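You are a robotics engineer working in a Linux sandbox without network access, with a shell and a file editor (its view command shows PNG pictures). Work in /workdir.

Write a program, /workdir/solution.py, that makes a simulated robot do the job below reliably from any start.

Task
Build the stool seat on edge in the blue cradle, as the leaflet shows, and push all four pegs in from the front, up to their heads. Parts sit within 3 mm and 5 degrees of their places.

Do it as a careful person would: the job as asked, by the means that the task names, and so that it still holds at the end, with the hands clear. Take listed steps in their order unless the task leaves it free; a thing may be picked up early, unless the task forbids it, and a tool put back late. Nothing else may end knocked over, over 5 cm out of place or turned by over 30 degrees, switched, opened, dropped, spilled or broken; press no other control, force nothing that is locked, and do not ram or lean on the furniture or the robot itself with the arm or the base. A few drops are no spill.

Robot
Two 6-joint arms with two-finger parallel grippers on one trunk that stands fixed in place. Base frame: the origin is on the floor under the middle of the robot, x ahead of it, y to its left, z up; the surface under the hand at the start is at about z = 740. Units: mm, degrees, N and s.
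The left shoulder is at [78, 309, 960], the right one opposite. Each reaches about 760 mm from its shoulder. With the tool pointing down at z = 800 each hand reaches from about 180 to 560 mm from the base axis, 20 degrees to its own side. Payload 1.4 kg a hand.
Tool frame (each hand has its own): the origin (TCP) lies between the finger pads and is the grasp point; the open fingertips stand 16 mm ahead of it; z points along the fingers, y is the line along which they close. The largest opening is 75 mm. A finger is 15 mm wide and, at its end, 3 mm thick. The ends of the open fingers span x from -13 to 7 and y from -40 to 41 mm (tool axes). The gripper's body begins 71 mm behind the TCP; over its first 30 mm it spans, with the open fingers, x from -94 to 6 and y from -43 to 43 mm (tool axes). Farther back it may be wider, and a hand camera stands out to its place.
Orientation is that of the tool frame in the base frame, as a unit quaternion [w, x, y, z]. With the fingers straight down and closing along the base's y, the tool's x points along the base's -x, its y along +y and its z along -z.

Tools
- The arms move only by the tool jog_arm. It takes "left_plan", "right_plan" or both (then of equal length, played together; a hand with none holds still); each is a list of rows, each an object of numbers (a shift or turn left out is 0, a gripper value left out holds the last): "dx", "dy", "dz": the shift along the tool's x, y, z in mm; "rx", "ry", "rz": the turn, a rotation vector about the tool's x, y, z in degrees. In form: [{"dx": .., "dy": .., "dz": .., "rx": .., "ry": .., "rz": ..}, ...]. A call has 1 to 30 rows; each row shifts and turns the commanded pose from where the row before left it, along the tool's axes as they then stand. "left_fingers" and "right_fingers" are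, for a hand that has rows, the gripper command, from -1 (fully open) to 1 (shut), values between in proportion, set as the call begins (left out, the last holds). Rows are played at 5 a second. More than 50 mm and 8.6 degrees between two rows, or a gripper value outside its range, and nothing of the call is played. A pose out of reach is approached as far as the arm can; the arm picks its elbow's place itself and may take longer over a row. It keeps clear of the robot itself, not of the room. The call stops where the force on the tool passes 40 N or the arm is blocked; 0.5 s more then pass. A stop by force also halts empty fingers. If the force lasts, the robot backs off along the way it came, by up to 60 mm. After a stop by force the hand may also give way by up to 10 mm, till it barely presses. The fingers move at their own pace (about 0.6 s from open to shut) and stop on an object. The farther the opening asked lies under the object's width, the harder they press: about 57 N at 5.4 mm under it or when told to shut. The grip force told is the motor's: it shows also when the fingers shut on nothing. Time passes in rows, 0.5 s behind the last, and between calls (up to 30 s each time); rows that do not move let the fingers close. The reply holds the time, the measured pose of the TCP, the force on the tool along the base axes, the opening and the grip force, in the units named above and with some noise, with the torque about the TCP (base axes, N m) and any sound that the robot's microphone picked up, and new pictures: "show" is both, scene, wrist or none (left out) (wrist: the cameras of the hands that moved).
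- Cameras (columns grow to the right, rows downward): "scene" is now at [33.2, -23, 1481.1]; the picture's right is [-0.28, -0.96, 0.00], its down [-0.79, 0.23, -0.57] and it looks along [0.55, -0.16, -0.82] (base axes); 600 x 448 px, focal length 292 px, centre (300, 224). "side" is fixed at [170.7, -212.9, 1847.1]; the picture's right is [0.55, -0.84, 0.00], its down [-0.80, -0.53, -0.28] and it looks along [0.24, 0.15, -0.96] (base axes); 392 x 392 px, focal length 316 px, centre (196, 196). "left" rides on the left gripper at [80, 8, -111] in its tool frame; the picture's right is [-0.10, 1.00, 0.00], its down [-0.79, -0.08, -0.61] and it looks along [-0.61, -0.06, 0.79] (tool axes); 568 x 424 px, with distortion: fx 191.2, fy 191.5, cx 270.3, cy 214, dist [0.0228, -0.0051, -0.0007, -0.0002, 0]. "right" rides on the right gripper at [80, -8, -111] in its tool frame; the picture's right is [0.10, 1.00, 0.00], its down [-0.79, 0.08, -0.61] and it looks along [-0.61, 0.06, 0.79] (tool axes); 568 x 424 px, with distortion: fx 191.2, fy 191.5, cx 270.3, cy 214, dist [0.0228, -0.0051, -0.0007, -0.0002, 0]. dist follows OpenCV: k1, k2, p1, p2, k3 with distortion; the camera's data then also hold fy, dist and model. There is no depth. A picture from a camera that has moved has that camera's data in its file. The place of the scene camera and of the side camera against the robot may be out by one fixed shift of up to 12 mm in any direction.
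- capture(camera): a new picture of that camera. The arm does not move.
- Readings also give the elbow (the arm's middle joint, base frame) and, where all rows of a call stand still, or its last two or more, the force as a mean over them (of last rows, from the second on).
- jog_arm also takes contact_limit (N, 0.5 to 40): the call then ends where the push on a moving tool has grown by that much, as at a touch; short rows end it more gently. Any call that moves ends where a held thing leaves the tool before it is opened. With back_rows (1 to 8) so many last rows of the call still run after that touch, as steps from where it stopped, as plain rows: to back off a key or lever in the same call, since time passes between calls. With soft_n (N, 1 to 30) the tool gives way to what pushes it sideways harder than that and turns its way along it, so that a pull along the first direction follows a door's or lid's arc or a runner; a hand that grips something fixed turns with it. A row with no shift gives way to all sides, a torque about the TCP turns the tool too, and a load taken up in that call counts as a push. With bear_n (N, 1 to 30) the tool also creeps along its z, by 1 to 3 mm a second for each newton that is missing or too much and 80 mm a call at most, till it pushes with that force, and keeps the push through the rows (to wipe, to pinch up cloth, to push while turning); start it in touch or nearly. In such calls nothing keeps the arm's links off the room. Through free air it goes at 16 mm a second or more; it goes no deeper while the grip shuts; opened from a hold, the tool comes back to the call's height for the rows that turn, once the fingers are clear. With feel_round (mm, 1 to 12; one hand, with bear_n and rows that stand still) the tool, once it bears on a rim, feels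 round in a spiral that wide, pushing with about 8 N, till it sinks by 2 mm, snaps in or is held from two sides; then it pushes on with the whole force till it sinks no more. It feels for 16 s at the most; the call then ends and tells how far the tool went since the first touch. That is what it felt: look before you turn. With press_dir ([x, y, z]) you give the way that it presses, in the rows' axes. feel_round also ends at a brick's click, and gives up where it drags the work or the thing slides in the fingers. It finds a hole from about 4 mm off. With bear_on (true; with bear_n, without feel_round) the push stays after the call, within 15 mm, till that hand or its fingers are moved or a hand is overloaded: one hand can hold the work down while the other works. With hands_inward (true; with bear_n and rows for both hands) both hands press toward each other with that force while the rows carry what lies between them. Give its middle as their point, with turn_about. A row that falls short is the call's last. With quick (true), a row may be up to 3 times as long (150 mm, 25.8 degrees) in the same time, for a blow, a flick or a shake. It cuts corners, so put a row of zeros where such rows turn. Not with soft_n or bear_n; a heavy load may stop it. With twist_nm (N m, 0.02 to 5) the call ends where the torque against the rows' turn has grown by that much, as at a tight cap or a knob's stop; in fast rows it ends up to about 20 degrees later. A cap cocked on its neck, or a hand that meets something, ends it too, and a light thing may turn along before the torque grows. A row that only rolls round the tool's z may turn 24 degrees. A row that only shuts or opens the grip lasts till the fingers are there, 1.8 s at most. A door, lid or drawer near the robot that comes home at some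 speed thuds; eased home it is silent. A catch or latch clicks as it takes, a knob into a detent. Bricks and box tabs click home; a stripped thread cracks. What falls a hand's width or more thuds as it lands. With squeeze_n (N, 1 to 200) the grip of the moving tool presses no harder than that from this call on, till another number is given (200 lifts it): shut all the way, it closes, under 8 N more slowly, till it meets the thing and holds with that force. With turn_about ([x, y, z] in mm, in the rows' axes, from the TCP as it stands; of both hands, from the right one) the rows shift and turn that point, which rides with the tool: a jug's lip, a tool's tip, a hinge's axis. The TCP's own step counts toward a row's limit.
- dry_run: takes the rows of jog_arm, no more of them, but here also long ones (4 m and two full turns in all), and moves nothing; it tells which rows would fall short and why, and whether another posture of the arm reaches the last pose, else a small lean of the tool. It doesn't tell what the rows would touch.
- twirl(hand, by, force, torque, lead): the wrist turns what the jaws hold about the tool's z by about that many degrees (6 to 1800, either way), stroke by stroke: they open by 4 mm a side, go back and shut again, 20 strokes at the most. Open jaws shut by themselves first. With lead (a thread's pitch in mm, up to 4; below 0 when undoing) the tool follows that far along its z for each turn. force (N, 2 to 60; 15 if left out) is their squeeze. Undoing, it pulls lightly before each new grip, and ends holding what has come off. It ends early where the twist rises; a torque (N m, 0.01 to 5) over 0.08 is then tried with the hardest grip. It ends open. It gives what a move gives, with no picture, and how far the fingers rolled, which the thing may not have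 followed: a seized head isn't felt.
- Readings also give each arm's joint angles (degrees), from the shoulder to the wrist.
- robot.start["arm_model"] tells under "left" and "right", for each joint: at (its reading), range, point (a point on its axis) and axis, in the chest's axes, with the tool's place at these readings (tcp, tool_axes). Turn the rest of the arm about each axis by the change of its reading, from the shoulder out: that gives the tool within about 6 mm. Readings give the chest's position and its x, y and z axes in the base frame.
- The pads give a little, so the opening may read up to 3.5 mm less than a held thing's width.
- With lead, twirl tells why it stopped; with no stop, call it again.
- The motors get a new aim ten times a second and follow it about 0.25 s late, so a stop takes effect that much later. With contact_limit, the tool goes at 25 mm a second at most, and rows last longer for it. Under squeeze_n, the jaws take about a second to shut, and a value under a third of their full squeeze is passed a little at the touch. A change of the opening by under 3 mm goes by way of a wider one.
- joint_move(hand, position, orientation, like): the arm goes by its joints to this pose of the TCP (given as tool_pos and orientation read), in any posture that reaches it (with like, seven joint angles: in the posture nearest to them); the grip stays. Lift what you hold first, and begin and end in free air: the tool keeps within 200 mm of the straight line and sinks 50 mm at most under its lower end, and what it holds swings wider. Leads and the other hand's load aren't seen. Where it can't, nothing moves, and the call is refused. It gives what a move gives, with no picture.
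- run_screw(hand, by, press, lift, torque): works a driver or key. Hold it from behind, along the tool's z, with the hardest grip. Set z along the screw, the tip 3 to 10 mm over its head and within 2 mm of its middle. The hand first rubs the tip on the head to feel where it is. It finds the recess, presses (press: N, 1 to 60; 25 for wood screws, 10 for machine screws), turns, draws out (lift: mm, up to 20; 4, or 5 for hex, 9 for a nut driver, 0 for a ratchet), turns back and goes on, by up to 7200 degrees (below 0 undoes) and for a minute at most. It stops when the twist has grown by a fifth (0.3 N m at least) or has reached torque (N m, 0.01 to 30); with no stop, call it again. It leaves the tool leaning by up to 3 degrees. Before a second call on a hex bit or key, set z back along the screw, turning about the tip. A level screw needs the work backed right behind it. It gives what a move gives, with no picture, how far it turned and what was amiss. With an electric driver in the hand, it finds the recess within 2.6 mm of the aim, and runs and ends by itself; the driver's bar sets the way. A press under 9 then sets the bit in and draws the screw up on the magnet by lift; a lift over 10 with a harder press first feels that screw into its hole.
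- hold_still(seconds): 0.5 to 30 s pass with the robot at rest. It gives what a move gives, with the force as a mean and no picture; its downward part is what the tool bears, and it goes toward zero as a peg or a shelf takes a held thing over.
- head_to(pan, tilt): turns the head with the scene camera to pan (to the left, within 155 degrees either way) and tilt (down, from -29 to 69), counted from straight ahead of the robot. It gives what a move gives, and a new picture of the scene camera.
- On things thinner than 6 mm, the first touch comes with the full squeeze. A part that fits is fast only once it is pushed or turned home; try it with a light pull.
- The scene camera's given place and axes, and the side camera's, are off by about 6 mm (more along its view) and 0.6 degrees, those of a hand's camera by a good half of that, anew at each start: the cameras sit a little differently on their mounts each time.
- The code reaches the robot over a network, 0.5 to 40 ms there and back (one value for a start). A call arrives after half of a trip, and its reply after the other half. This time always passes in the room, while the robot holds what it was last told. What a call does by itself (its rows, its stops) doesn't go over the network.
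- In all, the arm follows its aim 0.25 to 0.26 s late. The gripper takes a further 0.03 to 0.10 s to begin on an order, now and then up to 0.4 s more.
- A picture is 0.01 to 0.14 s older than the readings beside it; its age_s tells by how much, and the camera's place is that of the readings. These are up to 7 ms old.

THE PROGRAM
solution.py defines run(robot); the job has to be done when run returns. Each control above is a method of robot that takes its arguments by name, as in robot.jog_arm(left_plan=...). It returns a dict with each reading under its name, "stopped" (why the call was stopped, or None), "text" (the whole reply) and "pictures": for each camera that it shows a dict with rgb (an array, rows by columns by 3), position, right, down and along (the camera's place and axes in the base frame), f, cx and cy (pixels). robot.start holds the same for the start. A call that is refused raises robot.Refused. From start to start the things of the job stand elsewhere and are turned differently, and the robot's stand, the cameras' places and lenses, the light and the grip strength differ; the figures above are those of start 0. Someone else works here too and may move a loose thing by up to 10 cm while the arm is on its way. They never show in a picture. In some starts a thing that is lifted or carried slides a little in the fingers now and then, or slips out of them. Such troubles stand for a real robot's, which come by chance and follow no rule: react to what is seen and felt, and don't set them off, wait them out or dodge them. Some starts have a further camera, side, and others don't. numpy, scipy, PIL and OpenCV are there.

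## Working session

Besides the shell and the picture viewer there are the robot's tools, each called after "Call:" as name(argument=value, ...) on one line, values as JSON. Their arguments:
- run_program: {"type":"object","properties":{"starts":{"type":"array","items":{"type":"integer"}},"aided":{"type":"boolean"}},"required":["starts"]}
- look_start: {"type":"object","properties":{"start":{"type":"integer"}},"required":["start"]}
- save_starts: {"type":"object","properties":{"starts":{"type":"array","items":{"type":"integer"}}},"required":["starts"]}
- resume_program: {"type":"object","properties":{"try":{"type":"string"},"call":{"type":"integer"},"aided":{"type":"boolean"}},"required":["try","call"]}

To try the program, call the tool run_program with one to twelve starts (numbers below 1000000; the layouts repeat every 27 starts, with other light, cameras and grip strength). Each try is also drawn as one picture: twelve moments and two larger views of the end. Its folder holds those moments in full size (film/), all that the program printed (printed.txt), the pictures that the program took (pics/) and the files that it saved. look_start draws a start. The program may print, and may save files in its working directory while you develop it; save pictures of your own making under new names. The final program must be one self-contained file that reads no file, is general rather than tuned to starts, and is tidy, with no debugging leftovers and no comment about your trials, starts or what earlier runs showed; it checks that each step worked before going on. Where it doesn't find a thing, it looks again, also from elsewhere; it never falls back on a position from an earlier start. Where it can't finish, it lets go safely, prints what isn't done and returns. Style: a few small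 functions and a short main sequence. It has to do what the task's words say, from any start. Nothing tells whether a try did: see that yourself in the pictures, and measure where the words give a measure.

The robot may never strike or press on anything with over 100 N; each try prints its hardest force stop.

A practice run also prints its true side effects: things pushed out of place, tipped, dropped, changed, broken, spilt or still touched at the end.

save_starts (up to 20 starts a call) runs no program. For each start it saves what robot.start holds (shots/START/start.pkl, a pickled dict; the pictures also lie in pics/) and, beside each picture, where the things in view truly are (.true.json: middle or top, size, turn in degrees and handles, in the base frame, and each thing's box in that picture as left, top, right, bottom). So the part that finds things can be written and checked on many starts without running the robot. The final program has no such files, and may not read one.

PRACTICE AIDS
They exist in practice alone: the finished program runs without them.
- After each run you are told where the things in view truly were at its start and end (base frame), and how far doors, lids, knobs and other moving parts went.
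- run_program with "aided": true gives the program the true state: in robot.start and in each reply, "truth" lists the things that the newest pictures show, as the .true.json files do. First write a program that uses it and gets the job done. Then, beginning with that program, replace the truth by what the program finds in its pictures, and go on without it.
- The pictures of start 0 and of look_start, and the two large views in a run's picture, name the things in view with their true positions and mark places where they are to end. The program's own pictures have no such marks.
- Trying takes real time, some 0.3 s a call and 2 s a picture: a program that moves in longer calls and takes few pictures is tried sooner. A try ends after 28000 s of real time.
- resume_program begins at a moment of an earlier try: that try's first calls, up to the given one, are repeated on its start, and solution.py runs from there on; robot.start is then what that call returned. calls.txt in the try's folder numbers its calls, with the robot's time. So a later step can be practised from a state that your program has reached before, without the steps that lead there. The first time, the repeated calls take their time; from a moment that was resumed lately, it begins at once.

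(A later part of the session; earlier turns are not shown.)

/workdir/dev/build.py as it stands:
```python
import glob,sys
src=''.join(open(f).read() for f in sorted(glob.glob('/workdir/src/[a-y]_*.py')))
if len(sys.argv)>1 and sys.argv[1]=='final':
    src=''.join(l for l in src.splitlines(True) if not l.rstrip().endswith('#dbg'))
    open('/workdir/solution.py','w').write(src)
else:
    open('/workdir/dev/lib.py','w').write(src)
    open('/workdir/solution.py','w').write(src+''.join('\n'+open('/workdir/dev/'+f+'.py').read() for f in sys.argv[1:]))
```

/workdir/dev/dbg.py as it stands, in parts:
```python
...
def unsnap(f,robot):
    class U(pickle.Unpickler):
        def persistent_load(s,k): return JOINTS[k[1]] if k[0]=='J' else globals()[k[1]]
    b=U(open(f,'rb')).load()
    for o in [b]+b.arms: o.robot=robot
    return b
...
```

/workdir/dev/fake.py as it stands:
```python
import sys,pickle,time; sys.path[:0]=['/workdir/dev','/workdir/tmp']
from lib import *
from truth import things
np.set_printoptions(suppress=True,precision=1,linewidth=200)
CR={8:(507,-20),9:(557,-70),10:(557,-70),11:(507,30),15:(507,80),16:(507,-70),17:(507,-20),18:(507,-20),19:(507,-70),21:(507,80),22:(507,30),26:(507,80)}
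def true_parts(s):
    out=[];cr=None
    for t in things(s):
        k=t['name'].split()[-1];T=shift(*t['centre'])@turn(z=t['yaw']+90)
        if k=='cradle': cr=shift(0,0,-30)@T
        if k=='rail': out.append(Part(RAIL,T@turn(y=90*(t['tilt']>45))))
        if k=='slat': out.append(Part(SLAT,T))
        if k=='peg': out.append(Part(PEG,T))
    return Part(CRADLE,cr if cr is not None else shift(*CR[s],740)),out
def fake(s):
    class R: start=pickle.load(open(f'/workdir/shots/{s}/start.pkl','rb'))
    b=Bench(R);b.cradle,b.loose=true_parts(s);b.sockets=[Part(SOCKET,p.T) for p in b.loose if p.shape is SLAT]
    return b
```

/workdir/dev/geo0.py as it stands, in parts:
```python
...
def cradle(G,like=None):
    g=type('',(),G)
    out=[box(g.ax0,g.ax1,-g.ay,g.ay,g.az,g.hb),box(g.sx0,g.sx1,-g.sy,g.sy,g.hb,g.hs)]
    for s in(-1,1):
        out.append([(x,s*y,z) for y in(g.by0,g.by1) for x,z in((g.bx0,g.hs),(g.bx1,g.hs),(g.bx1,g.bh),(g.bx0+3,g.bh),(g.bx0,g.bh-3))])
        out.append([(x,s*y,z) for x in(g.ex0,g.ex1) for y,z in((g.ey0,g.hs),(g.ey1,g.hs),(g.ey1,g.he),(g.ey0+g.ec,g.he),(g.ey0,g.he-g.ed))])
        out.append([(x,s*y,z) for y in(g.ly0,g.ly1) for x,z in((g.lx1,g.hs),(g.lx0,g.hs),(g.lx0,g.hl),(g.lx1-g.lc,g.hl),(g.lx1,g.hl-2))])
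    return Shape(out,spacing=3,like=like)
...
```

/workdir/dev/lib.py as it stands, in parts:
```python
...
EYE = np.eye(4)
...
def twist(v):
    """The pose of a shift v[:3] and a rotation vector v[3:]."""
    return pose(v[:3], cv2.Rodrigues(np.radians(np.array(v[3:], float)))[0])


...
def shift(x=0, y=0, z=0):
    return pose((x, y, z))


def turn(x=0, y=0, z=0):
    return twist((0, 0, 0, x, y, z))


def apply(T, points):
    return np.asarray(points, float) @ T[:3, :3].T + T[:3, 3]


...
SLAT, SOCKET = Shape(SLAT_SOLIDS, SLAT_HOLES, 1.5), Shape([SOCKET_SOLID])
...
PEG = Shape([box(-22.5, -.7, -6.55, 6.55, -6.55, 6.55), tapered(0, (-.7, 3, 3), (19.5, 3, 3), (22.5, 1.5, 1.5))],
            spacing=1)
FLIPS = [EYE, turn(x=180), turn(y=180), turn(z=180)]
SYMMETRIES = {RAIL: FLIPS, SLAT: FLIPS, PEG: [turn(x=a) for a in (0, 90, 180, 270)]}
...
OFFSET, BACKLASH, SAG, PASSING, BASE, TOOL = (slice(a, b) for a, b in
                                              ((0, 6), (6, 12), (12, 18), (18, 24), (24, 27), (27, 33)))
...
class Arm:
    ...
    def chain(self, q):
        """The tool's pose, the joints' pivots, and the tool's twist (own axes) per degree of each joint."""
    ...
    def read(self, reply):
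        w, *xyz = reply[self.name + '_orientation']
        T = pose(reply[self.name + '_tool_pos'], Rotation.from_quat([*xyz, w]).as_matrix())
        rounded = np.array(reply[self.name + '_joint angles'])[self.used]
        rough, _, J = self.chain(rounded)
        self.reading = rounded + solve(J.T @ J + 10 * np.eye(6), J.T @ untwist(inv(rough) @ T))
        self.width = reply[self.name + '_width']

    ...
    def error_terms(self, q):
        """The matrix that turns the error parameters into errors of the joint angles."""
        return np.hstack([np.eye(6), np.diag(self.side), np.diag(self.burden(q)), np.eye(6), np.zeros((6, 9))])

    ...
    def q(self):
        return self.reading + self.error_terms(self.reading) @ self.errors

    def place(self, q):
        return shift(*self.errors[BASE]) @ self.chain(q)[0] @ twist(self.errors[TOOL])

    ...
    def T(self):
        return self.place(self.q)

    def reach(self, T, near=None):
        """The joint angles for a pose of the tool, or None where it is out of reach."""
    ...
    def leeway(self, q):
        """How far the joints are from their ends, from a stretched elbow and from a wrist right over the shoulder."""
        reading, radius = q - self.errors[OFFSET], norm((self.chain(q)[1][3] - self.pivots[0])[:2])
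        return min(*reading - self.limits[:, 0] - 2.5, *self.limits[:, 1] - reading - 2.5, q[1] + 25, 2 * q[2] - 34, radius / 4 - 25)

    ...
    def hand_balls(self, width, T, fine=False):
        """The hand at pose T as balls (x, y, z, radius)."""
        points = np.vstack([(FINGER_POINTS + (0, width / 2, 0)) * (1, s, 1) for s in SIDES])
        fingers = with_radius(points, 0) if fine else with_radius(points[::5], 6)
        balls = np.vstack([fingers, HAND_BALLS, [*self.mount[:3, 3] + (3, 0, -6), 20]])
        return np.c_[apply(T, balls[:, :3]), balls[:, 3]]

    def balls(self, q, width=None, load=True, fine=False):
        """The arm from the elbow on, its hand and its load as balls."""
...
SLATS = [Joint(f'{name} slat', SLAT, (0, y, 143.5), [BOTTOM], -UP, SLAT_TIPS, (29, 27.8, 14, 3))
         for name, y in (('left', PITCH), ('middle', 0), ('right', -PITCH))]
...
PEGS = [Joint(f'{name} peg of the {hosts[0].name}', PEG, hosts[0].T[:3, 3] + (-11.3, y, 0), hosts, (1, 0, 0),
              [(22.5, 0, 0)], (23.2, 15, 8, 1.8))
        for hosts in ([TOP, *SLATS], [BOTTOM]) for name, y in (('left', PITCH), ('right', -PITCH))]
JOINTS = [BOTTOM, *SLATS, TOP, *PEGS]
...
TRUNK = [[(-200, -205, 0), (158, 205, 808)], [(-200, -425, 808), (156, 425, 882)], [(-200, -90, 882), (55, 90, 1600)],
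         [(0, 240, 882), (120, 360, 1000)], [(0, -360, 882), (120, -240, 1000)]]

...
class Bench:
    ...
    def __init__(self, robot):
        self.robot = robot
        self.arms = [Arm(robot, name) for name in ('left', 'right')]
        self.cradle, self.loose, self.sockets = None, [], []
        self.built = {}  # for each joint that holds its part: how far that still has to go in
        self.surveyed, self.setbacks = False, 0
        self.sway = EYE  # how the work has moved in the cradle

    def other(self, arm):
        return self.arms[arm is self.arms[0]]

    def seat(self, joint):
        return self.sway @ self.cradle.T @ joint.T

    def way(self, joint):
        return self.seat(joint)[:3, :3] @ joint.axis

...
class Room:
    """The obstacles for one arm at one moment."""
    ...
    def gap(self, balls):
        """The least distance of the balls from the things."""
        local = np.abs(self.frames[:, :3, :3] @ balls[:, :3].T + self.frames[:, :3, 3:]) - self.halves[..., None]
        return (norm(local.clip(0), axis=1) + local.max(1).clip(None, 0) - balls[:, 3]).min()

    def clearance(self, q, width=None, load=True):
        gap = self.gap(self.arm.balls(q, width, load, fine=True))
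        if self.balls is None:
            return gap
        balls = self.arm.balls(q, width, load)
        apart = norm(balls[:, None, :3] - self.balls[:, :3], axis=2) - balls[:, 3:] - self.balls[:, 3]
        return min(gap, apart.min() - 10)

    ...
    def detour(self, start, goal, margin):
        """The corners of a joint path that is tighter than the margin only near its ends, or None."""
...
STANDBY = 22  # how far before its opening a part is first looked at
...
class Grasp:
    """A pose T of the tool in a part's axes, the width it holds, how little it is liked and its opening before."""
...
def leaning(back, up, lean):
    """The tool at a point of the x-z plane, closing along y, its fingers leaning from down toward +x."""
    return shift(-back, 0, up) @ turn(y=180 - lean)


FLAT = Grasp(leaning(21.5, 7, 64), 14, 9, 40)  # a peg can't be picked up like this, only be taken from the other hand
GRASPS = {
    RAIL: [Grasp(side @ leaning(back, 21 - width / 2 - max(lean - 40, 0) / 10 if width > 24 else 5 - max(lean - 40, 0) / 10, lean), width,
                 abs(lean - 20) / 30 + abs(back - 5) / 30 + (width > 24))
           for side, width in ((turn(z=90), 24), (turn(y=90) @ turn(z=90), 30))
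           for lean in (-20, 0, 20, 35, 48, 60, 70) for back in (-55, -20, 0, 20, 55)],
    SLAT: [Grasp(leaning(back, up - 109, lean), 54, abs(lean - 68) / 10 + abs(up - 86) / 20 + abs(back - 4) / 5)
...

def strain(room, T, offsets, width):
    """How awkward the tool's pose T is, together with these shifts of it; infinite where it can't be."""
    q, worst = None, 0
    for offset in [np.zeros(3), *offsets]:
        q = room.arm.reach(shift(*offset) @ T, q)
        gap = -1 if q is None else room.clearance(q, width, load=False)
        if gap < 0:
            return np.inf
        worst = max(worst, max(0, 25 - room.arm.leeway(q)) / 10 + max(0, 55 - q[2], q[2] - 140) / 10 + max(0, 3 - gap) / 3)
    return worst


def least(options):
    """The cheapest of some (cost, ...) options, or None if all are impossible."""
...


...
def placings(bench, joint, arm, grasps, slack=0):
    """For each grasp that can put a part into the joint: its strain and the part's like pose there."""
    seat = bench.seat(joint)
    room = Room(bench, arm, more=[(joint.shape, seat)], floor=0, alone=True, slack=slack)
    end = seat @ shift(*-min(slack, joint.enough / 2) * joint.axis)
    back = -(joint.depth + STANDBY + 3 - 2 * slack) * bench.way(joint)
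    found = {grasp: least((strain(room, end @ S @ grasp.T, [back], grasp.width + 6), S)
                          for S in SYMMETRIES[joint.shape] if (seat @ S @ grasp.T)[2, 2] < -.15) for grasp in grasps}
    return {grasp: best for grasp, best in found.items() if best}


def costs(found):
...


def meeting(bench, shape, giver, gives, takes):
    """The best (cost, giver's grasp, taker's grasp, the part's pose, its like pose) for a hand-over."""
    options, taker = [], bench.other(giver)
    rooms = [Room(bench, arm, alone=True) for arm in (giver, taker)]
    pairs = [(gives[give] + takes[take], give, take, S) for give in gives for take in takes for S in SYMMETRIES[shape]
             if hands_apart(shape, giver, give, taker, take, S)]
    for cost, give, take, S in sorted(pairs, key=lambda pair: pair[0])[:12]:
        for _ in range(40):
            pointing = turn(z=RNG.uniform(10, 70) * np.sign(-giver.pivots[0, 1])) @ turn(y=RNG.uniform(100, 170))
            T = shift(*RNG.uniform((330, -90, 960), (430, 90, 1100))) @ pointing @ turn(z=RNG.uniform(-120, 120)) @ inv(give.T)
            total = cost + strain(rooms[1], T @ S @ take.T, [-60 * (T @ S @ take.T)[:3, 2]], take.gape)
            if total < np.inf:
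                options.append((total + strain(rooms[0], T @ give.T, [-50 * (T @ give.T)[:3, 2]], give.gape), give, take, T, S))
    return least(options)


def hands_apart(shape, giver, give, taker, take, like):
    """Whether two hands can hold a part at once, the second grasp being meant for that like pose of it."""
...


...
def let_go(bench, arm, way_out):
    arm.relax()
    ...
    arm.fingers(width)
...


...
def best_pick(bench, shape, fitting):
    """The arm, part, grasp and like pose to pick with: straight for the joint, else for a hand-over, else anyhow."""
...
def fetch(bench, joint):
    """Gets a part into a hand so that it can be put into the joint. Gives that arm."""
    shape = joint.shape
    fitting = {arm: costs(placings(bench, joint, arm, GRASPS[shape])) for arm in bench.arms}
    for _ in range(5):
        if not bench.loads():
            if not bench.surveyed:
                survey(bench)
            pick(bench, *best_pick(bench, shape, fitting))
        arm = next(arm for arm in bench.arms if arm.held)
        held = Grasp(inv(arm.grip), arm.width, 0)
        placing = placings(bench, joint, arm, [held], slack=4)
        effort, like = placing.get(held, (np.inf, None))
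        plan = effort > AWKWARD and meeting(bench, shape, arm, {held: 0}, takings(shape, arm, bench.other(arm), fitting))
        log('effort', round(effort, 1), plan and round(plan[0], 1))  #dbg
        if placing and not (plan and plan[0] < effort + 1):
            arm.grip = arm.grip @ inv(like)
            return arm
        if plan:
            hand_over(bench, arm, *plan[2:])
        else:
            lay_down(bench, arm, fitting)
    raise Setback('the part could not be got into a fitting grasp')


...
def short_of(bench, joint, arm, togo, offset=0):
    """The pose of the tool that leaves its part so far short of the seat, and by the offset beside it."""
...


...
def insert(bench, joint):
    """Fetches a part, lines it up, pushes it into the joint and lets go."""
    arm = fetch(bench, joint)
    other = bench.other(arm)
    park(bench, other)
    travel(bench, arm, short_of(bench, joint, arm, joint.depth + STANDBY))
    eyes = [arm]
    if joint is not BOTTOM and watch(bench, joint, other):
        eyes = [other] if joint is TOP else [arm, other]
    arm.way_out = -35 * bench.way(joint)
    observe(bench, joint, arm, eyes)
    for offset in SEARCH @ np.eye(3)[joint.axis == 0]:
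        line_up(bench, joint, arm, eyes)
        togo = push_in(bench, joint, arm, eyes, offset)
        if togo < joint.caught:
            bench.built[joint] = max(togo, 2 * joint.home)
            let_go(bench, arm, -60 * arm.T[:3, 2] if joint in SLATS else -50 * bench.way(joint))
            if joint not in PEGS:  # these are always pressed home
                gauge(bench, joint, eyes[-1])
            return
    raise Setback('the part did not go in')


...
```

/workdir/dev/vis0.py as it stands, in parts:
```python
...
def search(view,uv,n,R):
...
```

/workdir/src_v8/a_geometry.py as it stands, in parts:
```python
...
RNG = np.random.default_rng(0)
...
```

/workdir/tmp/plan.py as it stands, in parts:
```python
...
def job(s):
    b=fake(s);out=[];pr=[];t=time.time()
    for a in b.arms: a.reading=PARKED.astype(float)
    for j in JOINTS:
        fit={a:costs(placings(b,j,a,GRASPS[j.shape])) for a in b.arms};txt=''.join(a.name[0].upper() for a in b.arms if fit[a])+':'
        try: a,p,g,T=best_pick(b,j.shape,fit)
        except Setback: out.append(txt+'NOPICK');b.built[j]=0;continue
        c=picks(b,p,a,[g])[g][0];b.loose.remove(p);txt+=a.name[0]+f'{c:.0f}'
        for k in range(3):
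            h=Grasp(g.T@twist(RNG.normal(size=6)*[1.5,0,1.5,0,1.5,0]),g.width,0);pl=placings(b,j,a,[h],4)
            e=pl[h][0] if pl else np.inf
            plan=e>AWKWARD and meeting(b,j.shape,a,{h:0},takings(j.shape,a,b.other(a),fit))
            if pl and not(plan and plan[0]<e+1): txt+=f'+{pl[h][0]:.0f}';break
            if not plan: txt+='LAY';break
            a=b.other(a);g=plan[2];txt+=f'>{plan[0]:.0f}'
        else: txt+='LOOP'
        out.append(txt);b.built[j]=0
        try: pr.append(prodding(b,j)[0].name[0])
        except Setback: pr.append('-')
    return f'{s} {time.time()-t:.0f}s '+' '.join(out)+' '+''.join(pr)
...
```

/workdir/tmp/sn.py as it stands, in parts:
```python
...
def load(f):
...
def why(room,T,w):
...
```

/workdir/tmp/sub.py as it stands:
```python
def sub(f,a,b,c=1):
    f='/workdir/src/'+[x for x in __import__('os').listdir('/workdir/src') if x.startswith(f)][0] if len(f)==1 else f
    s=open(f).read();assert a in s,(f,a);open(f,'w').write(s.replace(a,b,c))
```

```bash
cd /workdir/tmp; export OMP_NUM_THREADS=1 OPENBLAS_NUM_THREADS=1; for s in 3 30 57 84; do grep -A1 "^## right slat None" ../runs/050_start$s/fits.txt | grep SNAP | head -2; grep -A40 "^## right slat None" ../runs/050_start$s/fits.txt | grep -E "^pick |^effort"; done; cat > l10.py <<'E'
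from sn import *
import re
for s in (3,30,57,84):
    t=open(f'/workdir/runs/050_start{s}/fits.txt').read()
    n=re.search(r'## right slat None\nSNAP call (\d+)',t).group(1)
    b=load(f'/workdir/runs/050_start{s}/snap_{n}.pkl');a=b.arms[0];j=SLATS[2]
    p=[p for p in b.loose if p.shape is SLAT][0]
    room=Room(b,a,more=[(SLAT,b.seat(j))],floor=0,alone=True);print(s,a.errors[BASE],b.cradle.T[:3,3])
    for lean,up,back in ((80,110,4),(80,110,12.5),(80,125,8),(86,125,4),(86,125,8),(90,135,4)):
        g=leaning(back,up-109,lean)
        print('  ',lean,up,back,*[why(room,shift(z=u)@b.seat(j)@g,60) for u in (0,54)],why(Room(b,a,alone=True),max((p.T@S@g for S in FLIPS),key=lambda T:T[0,2]-T[1,2]-T[2,0]),75),sep=' | ')
E
python3 l10.py
```

```text
SNAP call 131
pick 5.5 left [ 634.22 -126.61  856.26] [ -8.   0.   1.   0. 100.   0.]
effort 2.1 False
SNAP call 119
pick 7.0 right [ 634.86 -127.5   857.02] [ -4.   0. -25.   0. 117.   0.]
effort 4.7 None
SNAP call 122
pick 9.4 left [ 607.6  -126.61  860.03] [-12.5   0.  -11.    0.  106.    0. ]
effort 5.5 None
SNAP call 138
SNAP call 154
pick 5.5 left [ 626.83 -132.25  859.23] [ -8.   0.   1.   0. 100.   0.]
effort 2.0 False
effort 2.0 False
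effort 2.0 False
3 [ 7.3 10.6 16.8] [ 383.8 -334.   740. ]
   | 80 | 110 | 4 | [ 75  82  31 -12 119   6] m0 lw28 c3 -137 [ 358 -368  876] | [ 75  78  27  -3 119   6] m0 lw20 c3 -137 [ 358 -368  930] | [ 35  70  63 -30  80  -2] m0 lw49 c5 -8 [547 -30 801]
   | 80 | 110 | 12.5 | [ 76  78  40 -16 120   6] m0 lw36 c3 -145 [ 356 -365  875] | [ 76  73  37  -9 120   6] m0 lw34 c3 -145 [ 356 -365  929] | [ 35  67  67 -33  80  -2] m0 lw51 c2 -8 [541 -24 801]
   | 80 | 125 | 8 | [ 75  78  35 -12 119   6] m0 lw32 c3 -247 [ 308 -402  925] | [ 75  75  30  -3 119   6] m0 lw26 c3 -145 [ 359 -368  944] | [ 35  67  65 -30  80  -2] m0 lw52 c11 -265 [ 612 -158  862]
   | 86 | 125 | 4 | [ 75  79  39 -24 120   2] m0 lw36 c3 -247 [ 309 -403  926] | [ 75  74  38 -17 120   2] m0 lw35 c3 -137 [ 359 -368  946] | [ 35  69  66 -40  80  -1] m0 lw46 c9 -8 [552 -35 803]
   | 86 | 125 | 8 | [ 76  78  42 -25 120   2] m0 lw39 c3 -137 [ 356 -365  892] | [ 76  72  41 -19 120   2] m0 lw38 c3 -137 [ 356 -365  946] | [ 35  68  68 -41  80  -1] m0 lw45 c9 -8 [549 -32 803]
   | 90 | 135 | 4 | [ 76  79  42 -31 120   0] m0 lw39 c3 -247 [ 307 -402  936] | [ 76  73  42 -24 120   0] m0 lw38 c3 -129 [ 355 -364  957] | [ 35  69  68 -45  80   0] m0 lw40 c7 -8 [555 -39 805]
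30 [12.7 10.3 15.7] [ 386.3 -336.1  740. ]
   | 80 | 110 | 4 | [ 75  82  31 -12 120   6] m0 lw27 c3 -137 [ 361 -370  876] | [ 75  78  27  -4 120   6] m0 lw20 c3 -137 [ 361 -370  930] | [ 36  68  66 -34  83  -1] m0 lw49 c-2 -8 [540 -29 799]
   | 80 | 110 | 12.5 | [ 76  78  40 -16 120   6] m0 lw36 c3 -145 [ 358 -367  875] | [ 76  73  37  -9 120   6] m0 lw34 c3 -145 [ 358 -367  929] | [ 36  66  70 -36  83  -1] m0 lw50 c-2 -8 [533 -24 799]
   | 80 | 125 | 8 | [ 76  78  35 -12 120   6] m0 lw32 c3 -145 [ 361 -370  890] | [ 76  75  30  -3 120   6] m0 lw26 c3 -145 [ 361 -370  944] | [ 36  65  68 -33  83  -1] m0 lw52 c11 -265 [ 614 -160  863]
   | 86 | 125 | 4 | [ 76  79  39 -24 120   2] m0 lw36 c3 -247 [ 311 -405  926] | [ 76  74  38 -17 120   2] m0 lw34 c3 -137 [ 361 -370  946] | [ 36  68  70 -43  83   0] m0 lw43 c3 -8 [545 -34 800]
   | 86 | 125 | 8 | [ 76  78  42 -26 120   2] m0 lw39 c3 -137 [ 358 -368  892] | [ 76  72  41 -19 120   2] m0 lw38 c3 -137 [ 358 -368  946] | [ 36  67  71 -44  83   0] m0 lw42 c1 -8 [542 -32 800]
   | 90 | 135 | 4 | [ 76  79  42 -31 121   0] m0 lw38 c3 -247 [ 310 -404  936] | [ 76  73  41 -24 121   0] m0 lw38 c3 -129 [ 357 -367  957] | [ 36  68  71 -49  83   0] m0 lw37 c7 -8 [549 -38 802]
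57 [-15.7   3.1   8.8] [ 363.2 -338.8  740. ]
   | 80 | 110 | 4 | [ 75  81  32 -12 120   6] m0 lw28 c3 -137 [ 338 -373  876] | [ 75  77  28  -4 120   6] m0 lw21 c3 -137 [ 338 -373  930] | [ 35  66  67 -33  79  -2] m0 lw50 c-0 -8 [517 -25 801]
   | 80 | 110 | 12.5 | [ 76  77  40 -16 121   6] m0 lw36 c3 -145 [ 335 -370  875] | [ 76  72  37  -9 121   6] m0 lw33 c3 -145 [ 335 -370  929] | [ 35  64  71 -35  79  -2] m0 lw51 c-1 -8 [511 -19 801]
   | 80 | 125 | 8 | [ 75  77  36 -12 121   6] m0 lw32 c3 -145 [ 339 -374  890] | [ 75  74  30  -3 121   6] m0 lw26 c3 -145 [ 339 -374  944] | [ 35  63  69 -32  79  -2] m0 lw53 c11 -265 [ 585 -158  866]
   | 86 | 125 | 4 | [ 75  79  40 -24 121   2] m0 lw36 c3 -247 [ 289 -409  926] | [ 75  73  38 -17 121   2] m0 lw34 c3 -137 [ 339 -373  946] | [ 35  66  71 -42  79  -1] m0 lw44 c4 -8 [522 -30 802]
   | 86 | 125 | 8 | [ 76  77  43 -26 121   2] m0 lw39 c3 -137 [ 336 -371  892] | [ 76  72  41 -19 121   2] m0 lw37 c3 -137 [ 336 -371  946] | [ 35  65  73 -43  79  -1] m0 lw43 c3 -8 [520 -27 803]
   | 90 | 135 | 4 | [ 76  78  42 -31 121   0] m0 lw38 c3 -247 [ 288 -408  936] | [ 76  72  41 -24 121   0] m0 lw37 c3 -129 [ 335 -370  957] | [ 35  66  72 -47  79   0] m0 lw38 c9 -8 [526 -34 804]
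84 [ 7.7  9.7 14. ] [ 378.6 -338.4  740. ]
   | 80 | 110 | 4 | [ 76  82  31 -12 120   6] m0 lw27 c3 -137 [ 353 -372  876] | [ 76  78  26  -3 120   6] m0 lw19 c3 -245 [ 304 -408  954] | [ 36  68  65 -31  80  -2] m0 lw50 c7 -8 [542 -36 803]
   | 80 | 110 | 12.5 | [ 76  78  39 -16 120   6] m0 lw36 c3 -145 [ 350 -369  875] | [ 76  73  37  -9 120   6] m0 lw34 c3 -145 [ 350 -369  929] | [ 36  66  69 -34  80  -2] m0 lw52 c4 -8 [536 -30 803]
   | 80 | 125 | 8 | [ 76  78  35 -12 120   6] m0 lw32 c3 -247 [ 302 -406  925] | [ 76  75  29  -3 120   6] m0 lw25 c3 -145 [ 353 -373  944] | [ 36  65  67 -31  80  -2] m0 lw52 c11 -265 [ 605 -163  866]
   | 86 | 125 | 4 | [ 76  79  39 -24 120   2] m0 lw35 c3 -247 [ 303 -407  926] | [ 76  74  37 -17 120   2] m0 lw34 c3 -137 [ 353 -373  946] | [ 36  68  68 -41  79  -1] m0 lw45 c10 -8 [547 -42 805]
   | 86 | 125 | 8 | [ 76  78  42 -26 120   2] m0 lw39 c3 -137 [ 351 -370  892] | [ 76  72  41 -19 120   2] m0 lw38 c3 -137 [ 351 -370  946] | [ 36  67  70 -42  79  -1] m0 lw44 c10 -8 [544 -39 805]
   | 90 | 135 | 4 | [ 76  79  41 -31 120   0] m0 lw38 c3 -247 [ 302 -406  936] | [ 76  73  41 -24 120   0] m0 lw38 c3 -129 [ 349 -369  957] | [ 36  68  70 -46  79   0] m0 lw40 c9 -8 [551 -45 807]
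```

```bash
cd /workdir/tmp; export OMP_NUM_THREADS=1 OPENBLAS_NUM_THREADS=1; awk '/^## right slat None/{f=1} /^## top rail/{f=0} f' ../runs/050_start84/fits.txt | grep -vE "^ *[~^]*$|^ *File|^     [lr] e=|^[0-9]+ (fixed|part)" | cut -c1-150 | sed -n 18,75p; cat > l11.py <<'E'
from sn import *
b=load('/workdir/runs/050_start84/snap_154.pkl');a=b.arms[0];j=SLATS[2]
print(a.q,b.arms[1].q,a.held)
room=Room(b,a);T=short_of(b,j,a,j.depth+STANDBY);q=a.reach(T);print(q,room.clearance(q),room.clearance(a.q),why(room,T,a.width))
B=a.balls(q);ap=norm(B[:,None,:3]-room.balls[:,:3],axis=2)-B[:,3:]-room.balls[:,3];print(ap.min())
for k in range(4):
    t=time.time();print([room.detour(a.q,q,m) is not None for m in (25,8)],time.time()-t)
E
python3 l11.py
```

```text
sight True 0.79 [ 625.73 -130.77  859.1 ] [0.47 0.53 0.32 0.09 0.08 0.33]
miss [-4.5  0.6  2.2 -0.2  0.   0.1]
  call 149 jog_arm t=353.3  [] w=74.9,74.6 
  call 150 jog_arm t=354.0  [] w=74.9,74.6 
sight True 0.81 [ 625.46 -130.39  858.75] [0.47 0.53 0.34 0.09 0.08 0.34]
miss [-1.2 -0.2  1.3  0.2 -0.1 -0.1]
  call 151 jog_arm t=355.8  [] w=53.4,74.6 
  call 152 jog_arm t=358.9  [] w=53.4,74.6 
  call 153 jog_arm t=359.7  [] w=53.4,74.6 
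68 held q0.71 w269 [-0.7 -0.1 -0.2 -1.3  0.7 -0.1]
picked [ 0.3 -0.1 -1.7 -1.3  0.8 -0.1]
effort 2.0 False
!! Traceback (most recent call last):
    (press_home if joint in bench.built else insert)(bench, joint)
    travel(bench, arm, short_of(bench, joint, arm, joint.depth + STANDBY))
    arm.follow(Room(bench, arm).route(q))
    raise Setback(f'no free way for the {self.arm.name} hand')
<run_path>.Setback: no free way for the left hand
  call 154 jog_arm t=376.9  [] w=53.4,74.6 
## right slat None
SNAP call 154
effort 2.0 False
!! Traceback (most recent call last):
    (press_home if joint in bench.built else insert)(bench, joint)
    travel(bench, arm, short_of(bench, joint, arm, joint.depth + STANDBY))
    arm.follow(Room(bench, arm).route(q))
    raise Setback(f'no free way for the {self.arm.name} hand')
<run_path>.Setback: no free way for the left hand
  call 155 jog_arm t=394.2  [] w=53.4,74.6 
## right slat None
SNAP call 155
effort 2.0 False
!! Traceback (most recent call last):
    (press_home if joint in bench.built else insert)(bench, joint)
    travel(bench, arm, short_of(bench, joint, arm, joint.depth + STANDBY))
    arm.follow(Room(bench, arm).route(q))
    raise Setback(f'no free way for the {self.arm.name} hand')
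<run_path>.Setback: no free way for the left hand
  call 156 jog_arm t=411.8  [] w=53.4,74.6 
## right slat None
SNAP call 156
effort 2.0 False
  call 157 jog_arm t=429.2  [] w=53.4,74.6 
  call 158 jog_arm t=432.2  [] w=53.4,74.6 
  call 159 jog_arm t=437.7  [] w=53.4,74.6 
  call 160 jog_arm t=438.4  [] w=53.4,74.6 
69 near q0.00 w0 [0. 0. 0. 0. 0. 0.]
  call 161 jog_arm t=439.4  [] w=53.4,74.6 
70 near q0.86 w91 [-0.1 -0.6  0.2 -0.1 -0.1 -0.2]
69 held q0.82 w269 [ 0.   0.1  0.2  0.3 -0.2 -0. ]
     l [-0.2  2.3 41.3  0.8  1.6 -0.9] [41.6  3.9] sway None
70 held q0.79 w93 [-1.   0.1  2.2  0.2 -0.4  0.1]
     r [ 2.2  2.3 41.9  0.9  1.2 -1.1] [42.2  4.1] sway [ 0.2 -0.1 -0.1 -0.2]
  call 162 jog_arm t=443.0  [] w=53.4,74.6 
  call 163 jog_arm t=443.7  [] w=53.4,74.6 
71 near q0.00 w0 [0. 0. 0. 0. 0. 0.]
  call 164 jog_arm t=444.6  [] w=53.4,74.6 
72 near q0.85 w87 [ 0.2 -0.3  0.  -0.1 -0.1 -0.2]
[ 36.3  62.6  68.6 -29.8  80.5  -2.3] [-37.9   3.6  96.5  78.2  90.1 -29.9] <lib.Part object at 0x7fc754d902f0>
[ 75.4  75.   34.4  -9.2 118.    5.1] 9.3779214936093 1.4628953164577752 [ 75  75  34  -9 118   5] m0 lw32 c9 -116 [ 346 -355  961]
24.610465348472626
[False, True] 13.283375024795532
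[False, False] 23.514522790908813
[False, False] 23.026421308517456
[False, False] 24.50091791152954
```

```bash
cd /workdir/tmp; export OMP_NUM_THREADS=1 OPENBLAS_NUM_THREADS=1; cat > l12.py <<'E'
from sn import *
b=load('/workdir/runs/050_start84/snap_154.pkl');a=b.arms[0];j=SLATS[2]
room=Room(b,a);T=short_of(b,j,a,j.depth+STANDBY);q=a.reach(T)
for p in np.linspace(a.q,q,16):
    B=a.balls(p,fine=True);gs=[room.gap(x[None]) for x in B];n=np.argmin(gs);print(p.round(),round(room.clearance(p),1),n,len(B),apply(inv(b.cradle.T),B[n,:3]).round(),B[n].round())
for back,up in ((30,0),(50,0),(50,30),(80,30),(80,60),(0,60),(30,100)):
    p=a.reach(shift(z=up)@T@shift(z=-back),q);print(back,up,p if p is None else (p.round(),why(room,a.place(p),a.width),room.clearance(p)))
E
python3 l12.py
```

```text
[ 36.  63.  69. -30.  80.  -2.] 1.5 432 489 [ 21. 307.  40.] [ 612. -138.  780.    0.]
[ 39.  63.  66. -28.  83.  -2.] 4.0 431 489 [ 29. 290.  42.] [ 606. -155.  782.    0.]
[ 42.  64.  64. -27.  85.  -1.] 9.5 423 489 [ 31. 283.  46.] [ 602. -161.  786.    0.]
[ 44.  65.  62. -26.  88.  -1.] 32.2 418 489 [ 39. 259.  51.] [ 590. -184.  791.    0.]
[ 47.  66.  59. -24.  90.  -0.] 39.0 426 489 [ 41. 210.  50.] [ 557. -220.  790.    0.]
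[ 49.  67.  57. -23.  93.   0.] 35.4 109 489 [-15. 133. 222.] [ 463. -234.  962.    0.]
[ 52.  68.  55. -22.  95.   1.] 10.7 109 489 [-14. 107. 225.] [ 445. -254.  965.    0.]
[ 55.  68.  53. -20.  98.   1.] -5.4 81 489 [  1.  86. 174.] [ 441. -279.  914.    0.]
[ 57.  69.  50. -19. 100.   2.] -6.6 81 489 [ -0.  60. 177.] [ 421. -296.  917.    0.]
[ 60.  70.  48. -17. 103.   2.] -6.0 76 489 [  1.  58. 199.] [ 420. -298.  939.    0.]
[ 62.  71.  46. -16. 105.   3.] -5.9 194 489 [ -1.  85. 212.] [ 438. -278.  952.    0.]
[ 65.  72.  44. -15. 108.   3.] -6.7 63 489 [  0. -15. 193.] [ 368. -349.  933.    0.]
[ 68.  73.  41. -13. 111.   4.] -4.8 179 489 [ -2.  51. 215.] [ 414. -301.  955.    0.]
[ 70.  73.  39. -12. 113.   4.] -6.5 164 489 [ -0.   6. 215.] [ 382. -334.  955.    0.]
[ 73.  74.  37. -11. 116.   5.] -5.9 152 489 [ -0. -20. 217.] [ 364. -352.  957.    0.]
[ 75.  75.  34.  -9. 118.   5.] 9.4 153 489 [-11. -35. 221.] [ 346. -355.  961.    0.]
30 0 (array([ 77.,  64.,  55., -19., 119.,   5.]), '[ 77  64  55 -19 119   5] m0 lw52 c15 -7 [ 125   59 1090]', np.float64(15.483799833898729))
50 0 (array([ 78.,  59.,  65., -23., 120.,   6.]), '[ 78  59  65 -23 120   6] m0 lw55 c9 -7 [ 118   69 1111]', np.float64(8.614329372944042))
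50 30 (array([ 78.,  56.,  62., -18., 120.,   6.]), '[ 78  56  62 -18 120   6] m0 lw55 c7 -7 [ 117   75 1121]', np.float64(7.29504453438949))
80 30 (array([ 80.,  49.,  74., -23., 122.,   6.]), '[ 80  49  74 -23 122   6] m0 lw53 c-3 -7 [ 107   93 1146]', np.float64(-2.9212466097139327))
80 60 (array([ 80.,  47.,  71., -17., 122.,   6.]), '[ 80  47  71 -17 122   6] m0 lw53 c-4 -7 [ 106   99 1153]', np.float64(-4.162661828676846))
0 60 None
30 100 (array([ 77.,  60.,  40.,   0., 119.,   5.]), '[ 77  60  40   0 119   5] m0 lw37 c14 -7 [ 123   68 1106]', np.float64(5.9663305154350255))
```

```bash
cd /workdir; export OMP_NUM_THREADS=1 OPENBLAS_NUM_THREADS=1; PYTHONPATH=tmp python3 - <<'E'
from sub import sub
sub('e','''            scatter = RNG.normal(size=6) * min(40, 8 + attempt / 4) - (0, 8, 0, 0, 0, 0)
            via = start + (goal - start) * RNG.random() + scatter
            if self.arm.leeway(via) < 0 or self.clearance(via) < margin:
''','''            via = start + (goal - start) * RNG.random()
            if attempt % 3:
                via += RNG.normal(size=6) * min(40, 8 + attempt / 4) - (0, 8, 0, 0, 0, 0)
            else:  # the hand drawn back and raised
                via = self.arm.reach(shift(z=RNG.uniform(0, 80)) @ self.arm.place(via) @ shift(z=-RNG.uniform(0, 80)), via)
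            if via is None or self.arm.leeway(via) < 0 or self.clearance(via) < margin:
''')
sub('g','(74, 98), (80, 110))','(74, 98), (80, 122))')
E
python3 dev/build.py dbg; cd tmp; python3 l11.py; cat ../src/a_geometry.py | sed -n 1,30p
```

```text
[ 36.3  62.6  68.6 -29.8  80.5  -2.3] [-37.9   3.6  96.5  78.2  90.1 -29.9] <lib.Part object at 0x7f50b8f242f0>
[ 75.4  75.   34.4  -9.2 118.    5.1] 9.3779214936093 1.4628953164577752 [ 75  75  34  -9 118   5] m0 lw32 c9 -116 [ 346 -355  961]
24.610465348472626
[False, True] 12.992396593093872
[False, True] 10.719515562057495
[False, True] 11.67800784111023
[False, True] 11.132686853408813
"""Builds the stool seat on edge in the cradle: rail, three slats, top rail, four pegs.

Every part is found and tracked by fitting the edges of its model to the camera pictures. The
arms are soft and their readings inexact, so each arm is calibrated on the cradle as it works,
and every part is lined up by sight before it is pushed home. Units: mm, degrees, N.
"""
import contextlib
import functools
import itertools

import cv2
import numpy as np
from numpy.linalg import inv, norm, solve
from scipy.ndimage import gaussian_filter
from scipy.spatial import ConvexHull, cKDTree
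from scipy.spatial.transform import Rotation

RNG = np.random.default_rng(0)
EYE = np.eye(4)
UP = np.array([0., 0., 1.])
SIDES = (-1, 1)


class Setback(Exception):
    """A step did not work out; the job goes on from what the cameras then show."""


# ---------------------------------------------------------------- poses

def pose(position=(0, 0, 0), axes=EYE[:3, :3]):
```

```bash
cd /workdir/tmp; export OMP_NUM_THREADS=1 OPENBLAS_NUM_THREADS=1; cat > l13.py <<'E'
from sn import *
import re
for s in (3,57,84):
    t=open(f'/workdir/runs/050_start{s}/fits.txt').read()
    n=re.findall(r'## right peg of the bottom rail None\nSNAP call (\d+)',t)[0]
    b=load(f'/workdir/runs/050_start{s}/snap_{n}.pkl');a=b.arms[0];j=PEGS[3]
    room=Room(b,a,more=[(PEG,b.seat(j))],floor=0,alone=True);print(s,n,a.errors[BASE],a.errors[OFFSET],a.errors[SAG])
    for lean,up in ((58,9),(60,8),(62,8),(64,7),(66,7),(68,6),(70,6)):
        g=leaning(21.5,up,lean);out=[]
        for t in (8,23,37,48):
            T=b.seat(j)@shift(x=-t)@g;q=a.reach(T)
            if q is None: out.append('-----');continue
            r=q-a.error_terms(q)@a.errors;w=a.chain(r)[1][4]
            B=a.balls(q,20,False,True);gs=[room.gap(x[None]) for x in B];n=np.argmin(gs)
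            out.append(f'q2 {q[2]:.0f} c{gs[n]:3.0f}#{n-len(B):4d} d{norm(w-(76,-312,960)):.0f}/{norm(w-(68,-318,960)):.0f}')
        print('  ',lean,*out,sep=' | ')
E
python3 l13.py
```

```text
3 422 [ 7.   8.7 12.5] [ 0.4  1.3 -0.5  0.2  0.1  2.1] [ 0.  -0.6  0.3  0.3 -0.3 -0. ]
   | 58 | ----- | q2 30 c  6#-149 d138/146 | q2 43 c 11#  -9 d129/138 | q2 50 c  3#  -9 d123/133
   | 60 | ----- | q2 36 c  6#-149 d135/144 | q2 47 c 12# -12 d127/136 | q2 54 c  5# -12 d121/131
   | 62 | q2 24 c  3#-259 d142/150 | q2 41 c  6#-149 d133/142 | q2 51 c  8# -12 d125/134 | q2 57 c  1# -12 d120/130
   | 64 | q2 32 c  3#-145 d139/148 | q2 45 c  6#-149 d131/140 | q2 54 c  3#  -2 d124/133 | q2 59 c -4# -12 d119/129
   | 66 | q2 37 c  3#-145 d137/146 | q2 48 c -1#  -2 d129/138 | q2 56 c -4#  -2 d123/132 | q2 62 c -7# -12 d118/128
   | 68 | q2 41 c -4#  -2 d136/145 | q2 51 c -9#  -2 d128/137 | q2 58 c-13#  -2 d122/132 | q2 63 c-14#  -2 d118/128
   | 70 | q2 44 c-11#  -2 d135/144 | q2 53 c-17#  -2 d127/137 | q2 60 c-21#  -2 d122/132 | q2 65 c-22#  -2 d119/128
57 368 [-18.2   3.8   6.6] [-0.2  1.3 -2.2  0.5  0.   2.8] [ 0.  -0.3 -1.  -0.1  0.   0. ]
   | 58 | ----- | q2 33 c  6#-149 d135/144 | q2 45 c 13#  -9 d127/136 | q2 52 c  5#  -9 d121/131
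   | 60 | ----- | q2 39 c  6#-149 d133/142 | q2 49 c 13#  -9 d125/134 | q2 55 c  6#  -9 d120/129
   | 62 | q2 29 c  3#-145 d140/148 | q2 43 c  6#-149 d130/140 | q2 52 c 13# -12 d123/133 | q2 58 c  6# -12 d118/128
   | 64 | q2 35 c  3#-145 d137/146 | q2 47 c  6#-149 d129/138 | q2 55 c  9# -12 d122/131 | q2 60 c  1# -12 d118/127
   | 66 | q2 39 c  3#-145 d135/144 | q2 50 c  5#  -2 d127/137 | q2 58 c  1#  -2 d121/131 | q2 63 c -3# -12 d117/127
   | 68 | q2 43 c -0#  -8 d134/143 | q2 52 c -4#  -2 d126/136 | q2 60 c -7#  -2 d121/130 | q2 65 c -9#  -2 d117/127
   | 70 | q2 46 c -5#  -2 d133/142 | q2 55 c-11#  -2 d126/135 | q2 62 c-15#  -2 d121/130 | q2 66 c-17#  -2 d118/127
84 493 [8.9 8.6 8.8] [ 1.1  0.2 -0.2 -0.3  0.3  3.1] [ 0.  -0.8 -0.  -0.1 -0.1 -0. ]
   | 58 | ----- | q2 31 c  6#-149 d139/148 | q2 44 c  3#  -9 d131/140 | q2 51 c -4#  -9 d125/134
   | 60 | ----- | q2 37 c  6#-149 d136/145 | q2 48 c  5#  -9 d128/137 | q2 54 c -1#  -9 d123/132
   | 62 | q2 26 c  3#-145 d143/152 | q2 42 c  6#-149 d134/143 | q2 51 c  3# -12 d126/135 | q2 57 c -3# -12 d121/131
   | 64 | q2 33 c  3#-145 d141/149 | q2 46 c  6#-149 d132/141 | q2 54 c -1# -12 d124/134 | q2 60 c -8# -12 d120/129
   | 66 | q2 38 c  3#-145 d138/147 | q2 49 c  1#  -2 d130/139 | q2 57 c -5# -12 d123/133 | q2 62 c-13# -12 d119/129
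   | 68 | q2 42 c -3#  -2 d137/146 | q2 52 c -7#  -2 d129/138 | q2 59 c -9#  -2 d123/132 | q2 64 c-16# -12 d119/128
   | 70 | q2 45 c-11#  -2 d135/144 | q2 54 c-15#  -2 d128/137 | q2 61 c-17#  -2 d122/132 | q2 66 c-19# -12 d119/129
```

```bash
cd /workdir; export OMP_NUM_THREADS=1 OPENBLAS_NUM_THREADS=1; PYTHONPATH=tmp python3 - <<'E'
from sub import sub
sub('e','[(0, 240, 882), (120, 360, 1000)], [(0, -360, 882), (120, -240, 1000)]]','[(0, 240, 882), (135, 360, 1000)], [(0, -360, 882), (135, -240, 1000)]]')
sub('e','''        self.sway = EYE  # how the work has moved in the cradle
''','''        self.sway = EYE  # how the work has moved in the cradle
        self.cants = dict.fromkeys(JOINTS, 0)  # how far each part is to be rolled within the play of its joint
''')
sub('e','return self.sway @ self.cradle.T @ joint.T\n','return self.sway @ self.cradle.T @ joint.T @ turn(x=self.cants[joint])\n')
sub('g','''def meeting(''','''def fitting_grasps(bench, joint):
    """For each arm the costs of the grasps that fit the joint. A peg that is hard to get at is canted a little."""
    options = []
    for cant in (0, 4, -4) if joint in PEGS else (0,):
        bench.cants[joint] = cant
        fitting = {arm: costs(placings(bench, joint, arm, GRASPS[joint.shape])) for arm in bench.arms}
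        options.append((min([99, *(cost for some in fitting.values() for cost in some.values())]), cant, fitting))
        if options[0][0] < FLAT.cost:
            break
    _, bench.cants[joint], fitting = least(options)
    return fitting


def meeting(''')
sub('h','''    shape = joint.shape
    fitting = {arm: costs(placings(bench, joint, arm, GRASPS[shape])) for arm in bench.arms}
''','''    shape, fitting = joint.shape, fitting_grasps(bench, joint)
''')
sub('g','''def strain(''','''def way_out(bench, joint, T):
    """The shift that takes the hand at T off the part that it has put into a joint."""
    return -60 * T[:3, 2] if joint in SLATS else -50 * bench.way(joint)


def strain(''')
sub('g','''    found = {grasp: least((strain(room, end @ S @ grasp.T, [back], grasp.width + 6), S)
                          for S in SYMMETRIES[joint.shape] if (seat @ S @ grasp.T)[2, 2] < -.15) for grasp in grasps}
''','''    found = {grasp: least((strain(room, T, [back, .6 * way_out(bench, joint, T)], grasp.width + 6), S)
                          for S in SYMMETRIES[joint.shape] for T in [end @ S @ grasp.T] if T[2, 2] < -.15) for grasp in grasps}
''')
sub('i','let_go(bench, arm, -60 * arm.T[:3, 2] if joint in SLATS else -50 * bench.way(joint))','let_go(bench, arm, way_out(bench, joint, arm.T))')
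E
python3 dev/build.py dbg; cd tmp; sed -i 's/return U(open(f,.rb.)).load()/b=U(open(f,"rb")).load();b.__dict__.setdefault("cants",dict.fromkeys(JOINTS,0));return b/' sn.py; sed -i "s/    b=U(open(f,'rb')).load()/    b=U(open(f,'rb')).load();b.__dict__.setdefault('cants',dict.fromkeys(JOINTS,0))/" ../dev/dbg.py; sed -i 's/fit={a:costs(placings(b,j,a,GRASPS\[j.shape\])) for a in b.arms}/fit=fitting_grasps(b,j)/' plan.py; sed -i 's/^    room=Room(b,a,more/    print({a.name:list(f.values()) for a,f in fitting_grasps(b,j).items()},b.cants[j]);b.cants[j]=-4;room=Room(b,a,more/; s/((58,9),(60,8),(62,8),(64,7),(66,7),(68,6),(70,6))/((60,8),(62,8),(64,7),(66,7))/' l13.py; python3 l13.py
```

```text
{'left': [np.float64(12.559440673220198)], 'right': []} -4
3 422 [ 7.   8.7 12.5] [ 0.4  1.3 -0.5  0.2  0.1  2.1] [ 0.  -0.6  0.3  0.3 -0.3 -0. ]
   | 60 | q2 25 c  3#-145 d152/160 | q2 42 c  6#-149 d142/152 | q2 51 c 13#  -9 d135/144 | q2 57 c  7#  -9 d130/140
   | 62 | q2 32 c  3#-145 d149/158 | q2 46 c  6#-149 d140/149 | q2 54 c 12#  -2 d133/142 | q2 60 c  6# -12 d128/138
   | 64 | q2 37 c  3#-145 d146/155 | q2 49 c  6#-149 d138/147 | q2 57 c  4#  -2 d131/141 | q2 62 c  2#  -2 d127/137
   | 66 | q2 41 c  3#-145 d144/153 | q2 51 c  1#  -2 d136/146 | q2 59 c -4#  -2 d130/140 | q2 64 c -6#  -2 d126/136
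{'left': [np.float64(11.930880439245843)], 'right': []} -4
57 368 [-18.2   3.8   6.6] [-0.2  1.3 -2.2  0.5  0.   2.8] [ 0.  -0.3 -1.  -0.1  0.   0. ]
   | 60 | q2 29 c  3#-145 d149/158 | q2 44 c  6#-149 d140/149 | q2 53 c 14#  -9 d133/142 | q2 58 c  7#  -9 d128/138
   | 62 | q2 35 c  3#-145 d147/155 | q2 47 c  6#-149 d138/147 | q2 55 c 15#  -9 d131/141 | q2 61 c  8#  -9 d127/136
   | 64 | q2 40 c  3#-145 d144/153 | q2 50 c  6#-149 d136/145 | q2 58 c  9#  -2 d130/139 | q2 63 c  6# -12 d126/135
   | 66 | q2 43 c  3#-145 d142/151 | q2 53 c  5#  -8 d134/144 | q2 60 c  2#  -2 d129/138 | q2 65 c -1#  -2 d125/135
{'left': [], 'right': []} 0
84 493 [8.9 8.6 8.8] [ 1.1  0.2 -0.2 -0.3  0.3  3.1] [ 0.  -0.8 -0.  -0.1 -0.1 -0. ]
   | 60 | q2 26 c  3#-145 d153/162 | q2 42 c  6#-149 d144/153 | q2 52 c  6#  -9 d136/146 | q2 57 c -0#  -9 d131/141
   | 62 | q2 34 c  3#-145 d150/159 | q2 46 c  6#-149 d141/150 | q2 55 c  8#  -9 d134/144 | q2 60 c  1# -10 d129/139
   | 64 | q2 38 c  3#-145 d147/156 | q2 49 c  6#-149 d139/148 | q2 57 c  4# -12 d132/142 | q2 62 c -3# -12 d128/138
   | 66 | q2 42 c  3#-145 d145/154 | q2 52 c  2#  -2 d137/147 | q2 59 c -1#  -2 d131/140 | q2 64 c -8# -12 d127/137
```

```bash
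cd /workdir; export OMP_NUM_THREADS=1 OPENBLAS_NUM_THREADS=1; PYTHONPATH=tmp python3 - <<'E'
from sub import sub
sub('g','leaning(21.5, 7, 64)','leaning(21.5, 7.5, 62)')
E
python3 dev/build.py dbg; cd tmp; cat > l14.py <<'E'
from sn import *
import re
for s in (3,57,84):
    t=open(f'/workdir/runs/050_start{s}/fits.txt').read()
    n=re.findall(r'## right peg of the bottom rail None\nSNAP call (\d+)',t)[0]
    b=load(f'/workdir/runs/050_start{s}/snap_{n}.pkl');j=PEGS[3];f=fitting_grasps(b,j)
    print(s,n,{a.name:list(x.values()) for a,x in f.items()},b.cants[j])
    lib.log=print;a,p,g,T=best_pick(b,PEG,f);lib.log=lambda *a:None
    l=b.other(a);ok=[]
    for k in range(30):
        h=Grasp(g.T@twist(RNG.normal(size=6)*[1,0.1,1,1,1,.5]),4.9,0);ok.append(any(hands_apart(PEG,a,h,l,FLAT,S) for S in SYMMETRIES[PEG]))
    print(np.mean(ok))
    for S in SYMMETRIES[PEG]:
        one=a.hand_balls(g.width,g.T,fine=True)[:,None];two=l.hand_balls(14,S@FLAT.T,fine=True);d=norm(one[...,:3]-two[:,:3],axis=2)-one[...,3]-two[:,3];i,k=np.unravel_index(d.argmin(),d.shape);print('  ',d.min().round(1),one[i,0],two[k])
E
python3 l14.py; cat ../dev/xs.py ../dev/x11.py
```

```text
3 422 {'left': [], 'right': []} 0
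pick 8.7 right [ 203.2 -446.   755. ] [  17.     0.    14.5   -0.  -150.    -0. ]
1.0
   7.8 [ 5.7 -7.   8.3  0. ] [-1.7 -7.  10.6  0. ]
   7.1 [ 2.9 -6.   4.1  0. ] [ -1.7 -10.6   7.    0. ]
   11.2 [ 2.9 -6.   4.1  0. ] [-6.2 -7.  -2.2  0. ]
   7.1 [2.9 6.  4.1 0. ] [-1.7 10.6  7.   0. ]
57 368 {'left': [np.float64(13.756299787427658)], 'right': []} -4
pick 23.3 right [ 184.1 -454.1  754.9] [  17.     0.    14.5   -0.  -150.    -0. ]
1.0
   7.8 [ 5.7 -7.   8.3  0. ] [-1.7 -7.  10.6  0. ]
   7.1 [ 2.9 -6.   4.1  0. ] [ -1.7 -10.6   7.    0. ]
   11.2 [ 2.9 -6.   4.1  0. ] [-6.2 -7.  -2.2  0. ]
   7.1 [2.9 6.  4.1 0. ] [-1.7 10.6  7.   0. ]
84 493 {'left': [np.float64(14.996951684788208)], 'right': []} -4
pick 25.5 right [ 196.8 -450.6  755.3] [  17.     0.    14.5   -0.  -150.    -0. ]
1.0
   7.8 [ 5.7 -7.   8.3  0. ] [-1.7 -7.  10.6  0. ]
   7.1 [ 2.9 -6.   4.1  0. ] [ -1.7 -10.6   7.    0. ]
   11.2 [ 2.9 -6.   4.1  0. ] [-6.2 -7.  -2.2  0. ]
   7.1 [2.9 6.  4.1 0. ] [-1.7 10.6  7.   0. ]

def run(robot):
    robot=Spy(robot);bench=Bench(robot)
    for arm in bench.arms: fit_mount(arm, robot.start['pictures'][arm.name])
    global take_stock
    kept=[];seen={};real=take_stock
    def take_stock(b,views):
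        kept[:]=views
        real(b,views)
        print(len(views),''.join(sorted('rsp'[[RAIL, SLAT, PEG].index(p.shape)] for p in b.loose)),end='; ')
    try: survey(bench)
    except Setback as e: print(e)
    nm={id(s):n for n,s in dict(PALM=PALM,F0=FINGERS[0],F1=FINGERS[1]).items()}
    pickle.dump(dict(cradle=bench.cradle.T,views=[dict(rgb=v.raw,T=v.T,focal=v.focal,centre=v.centre,dist=v.distortion,blockers=[(nm[id(s)],T) for s,T in v.blockers]) for v in kept]),open('survey.pkl','wb'))
    snap(bench)
def run(robot):
    robot=Spy(robot);b=unsnap('/workdir/runs/032_start58/snap_182.pkl',robot)
    recs=[];f=open('/workdir/runs/032_start58/views.pkl','rb')
    try:
        while 1: recs.append(pickle.load(f))
    except EOFError: pass
    for n,a in ((86,b.arms[0]),(87,b.arms[1])):
        r=[r for r in recs if r['n']==n][0];a.aim,a.side=r['aim'].copy(),r['side'].copy();a.read(robot.start)
    a=b.arms[0];j=SLATS[2]
    P=lambda:untwist(inv(b.seat(j))@a.T@turn(y=-(180-68)))
    def show(t):
        print(t,P().round(1),'lead',(a.aim-a.reading).round(1),truth_near(b,j))
    show('start')
    a.fingers(a.width+11);show('open')
    MODE=open('/workdir/tmp/mode').read().strip()
    if MODE=='look':
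        b.view(a);show('view')
        for k in range(5):
            a.follow(a.line(shift(*-6*a.T[:3,2])@a.T,6),free=False);b.view(a);show('step')
    else:
        a.way_out=-60*a.T[:3,2];a.leave()
    b.view(b.arms[1]);show('end')
```

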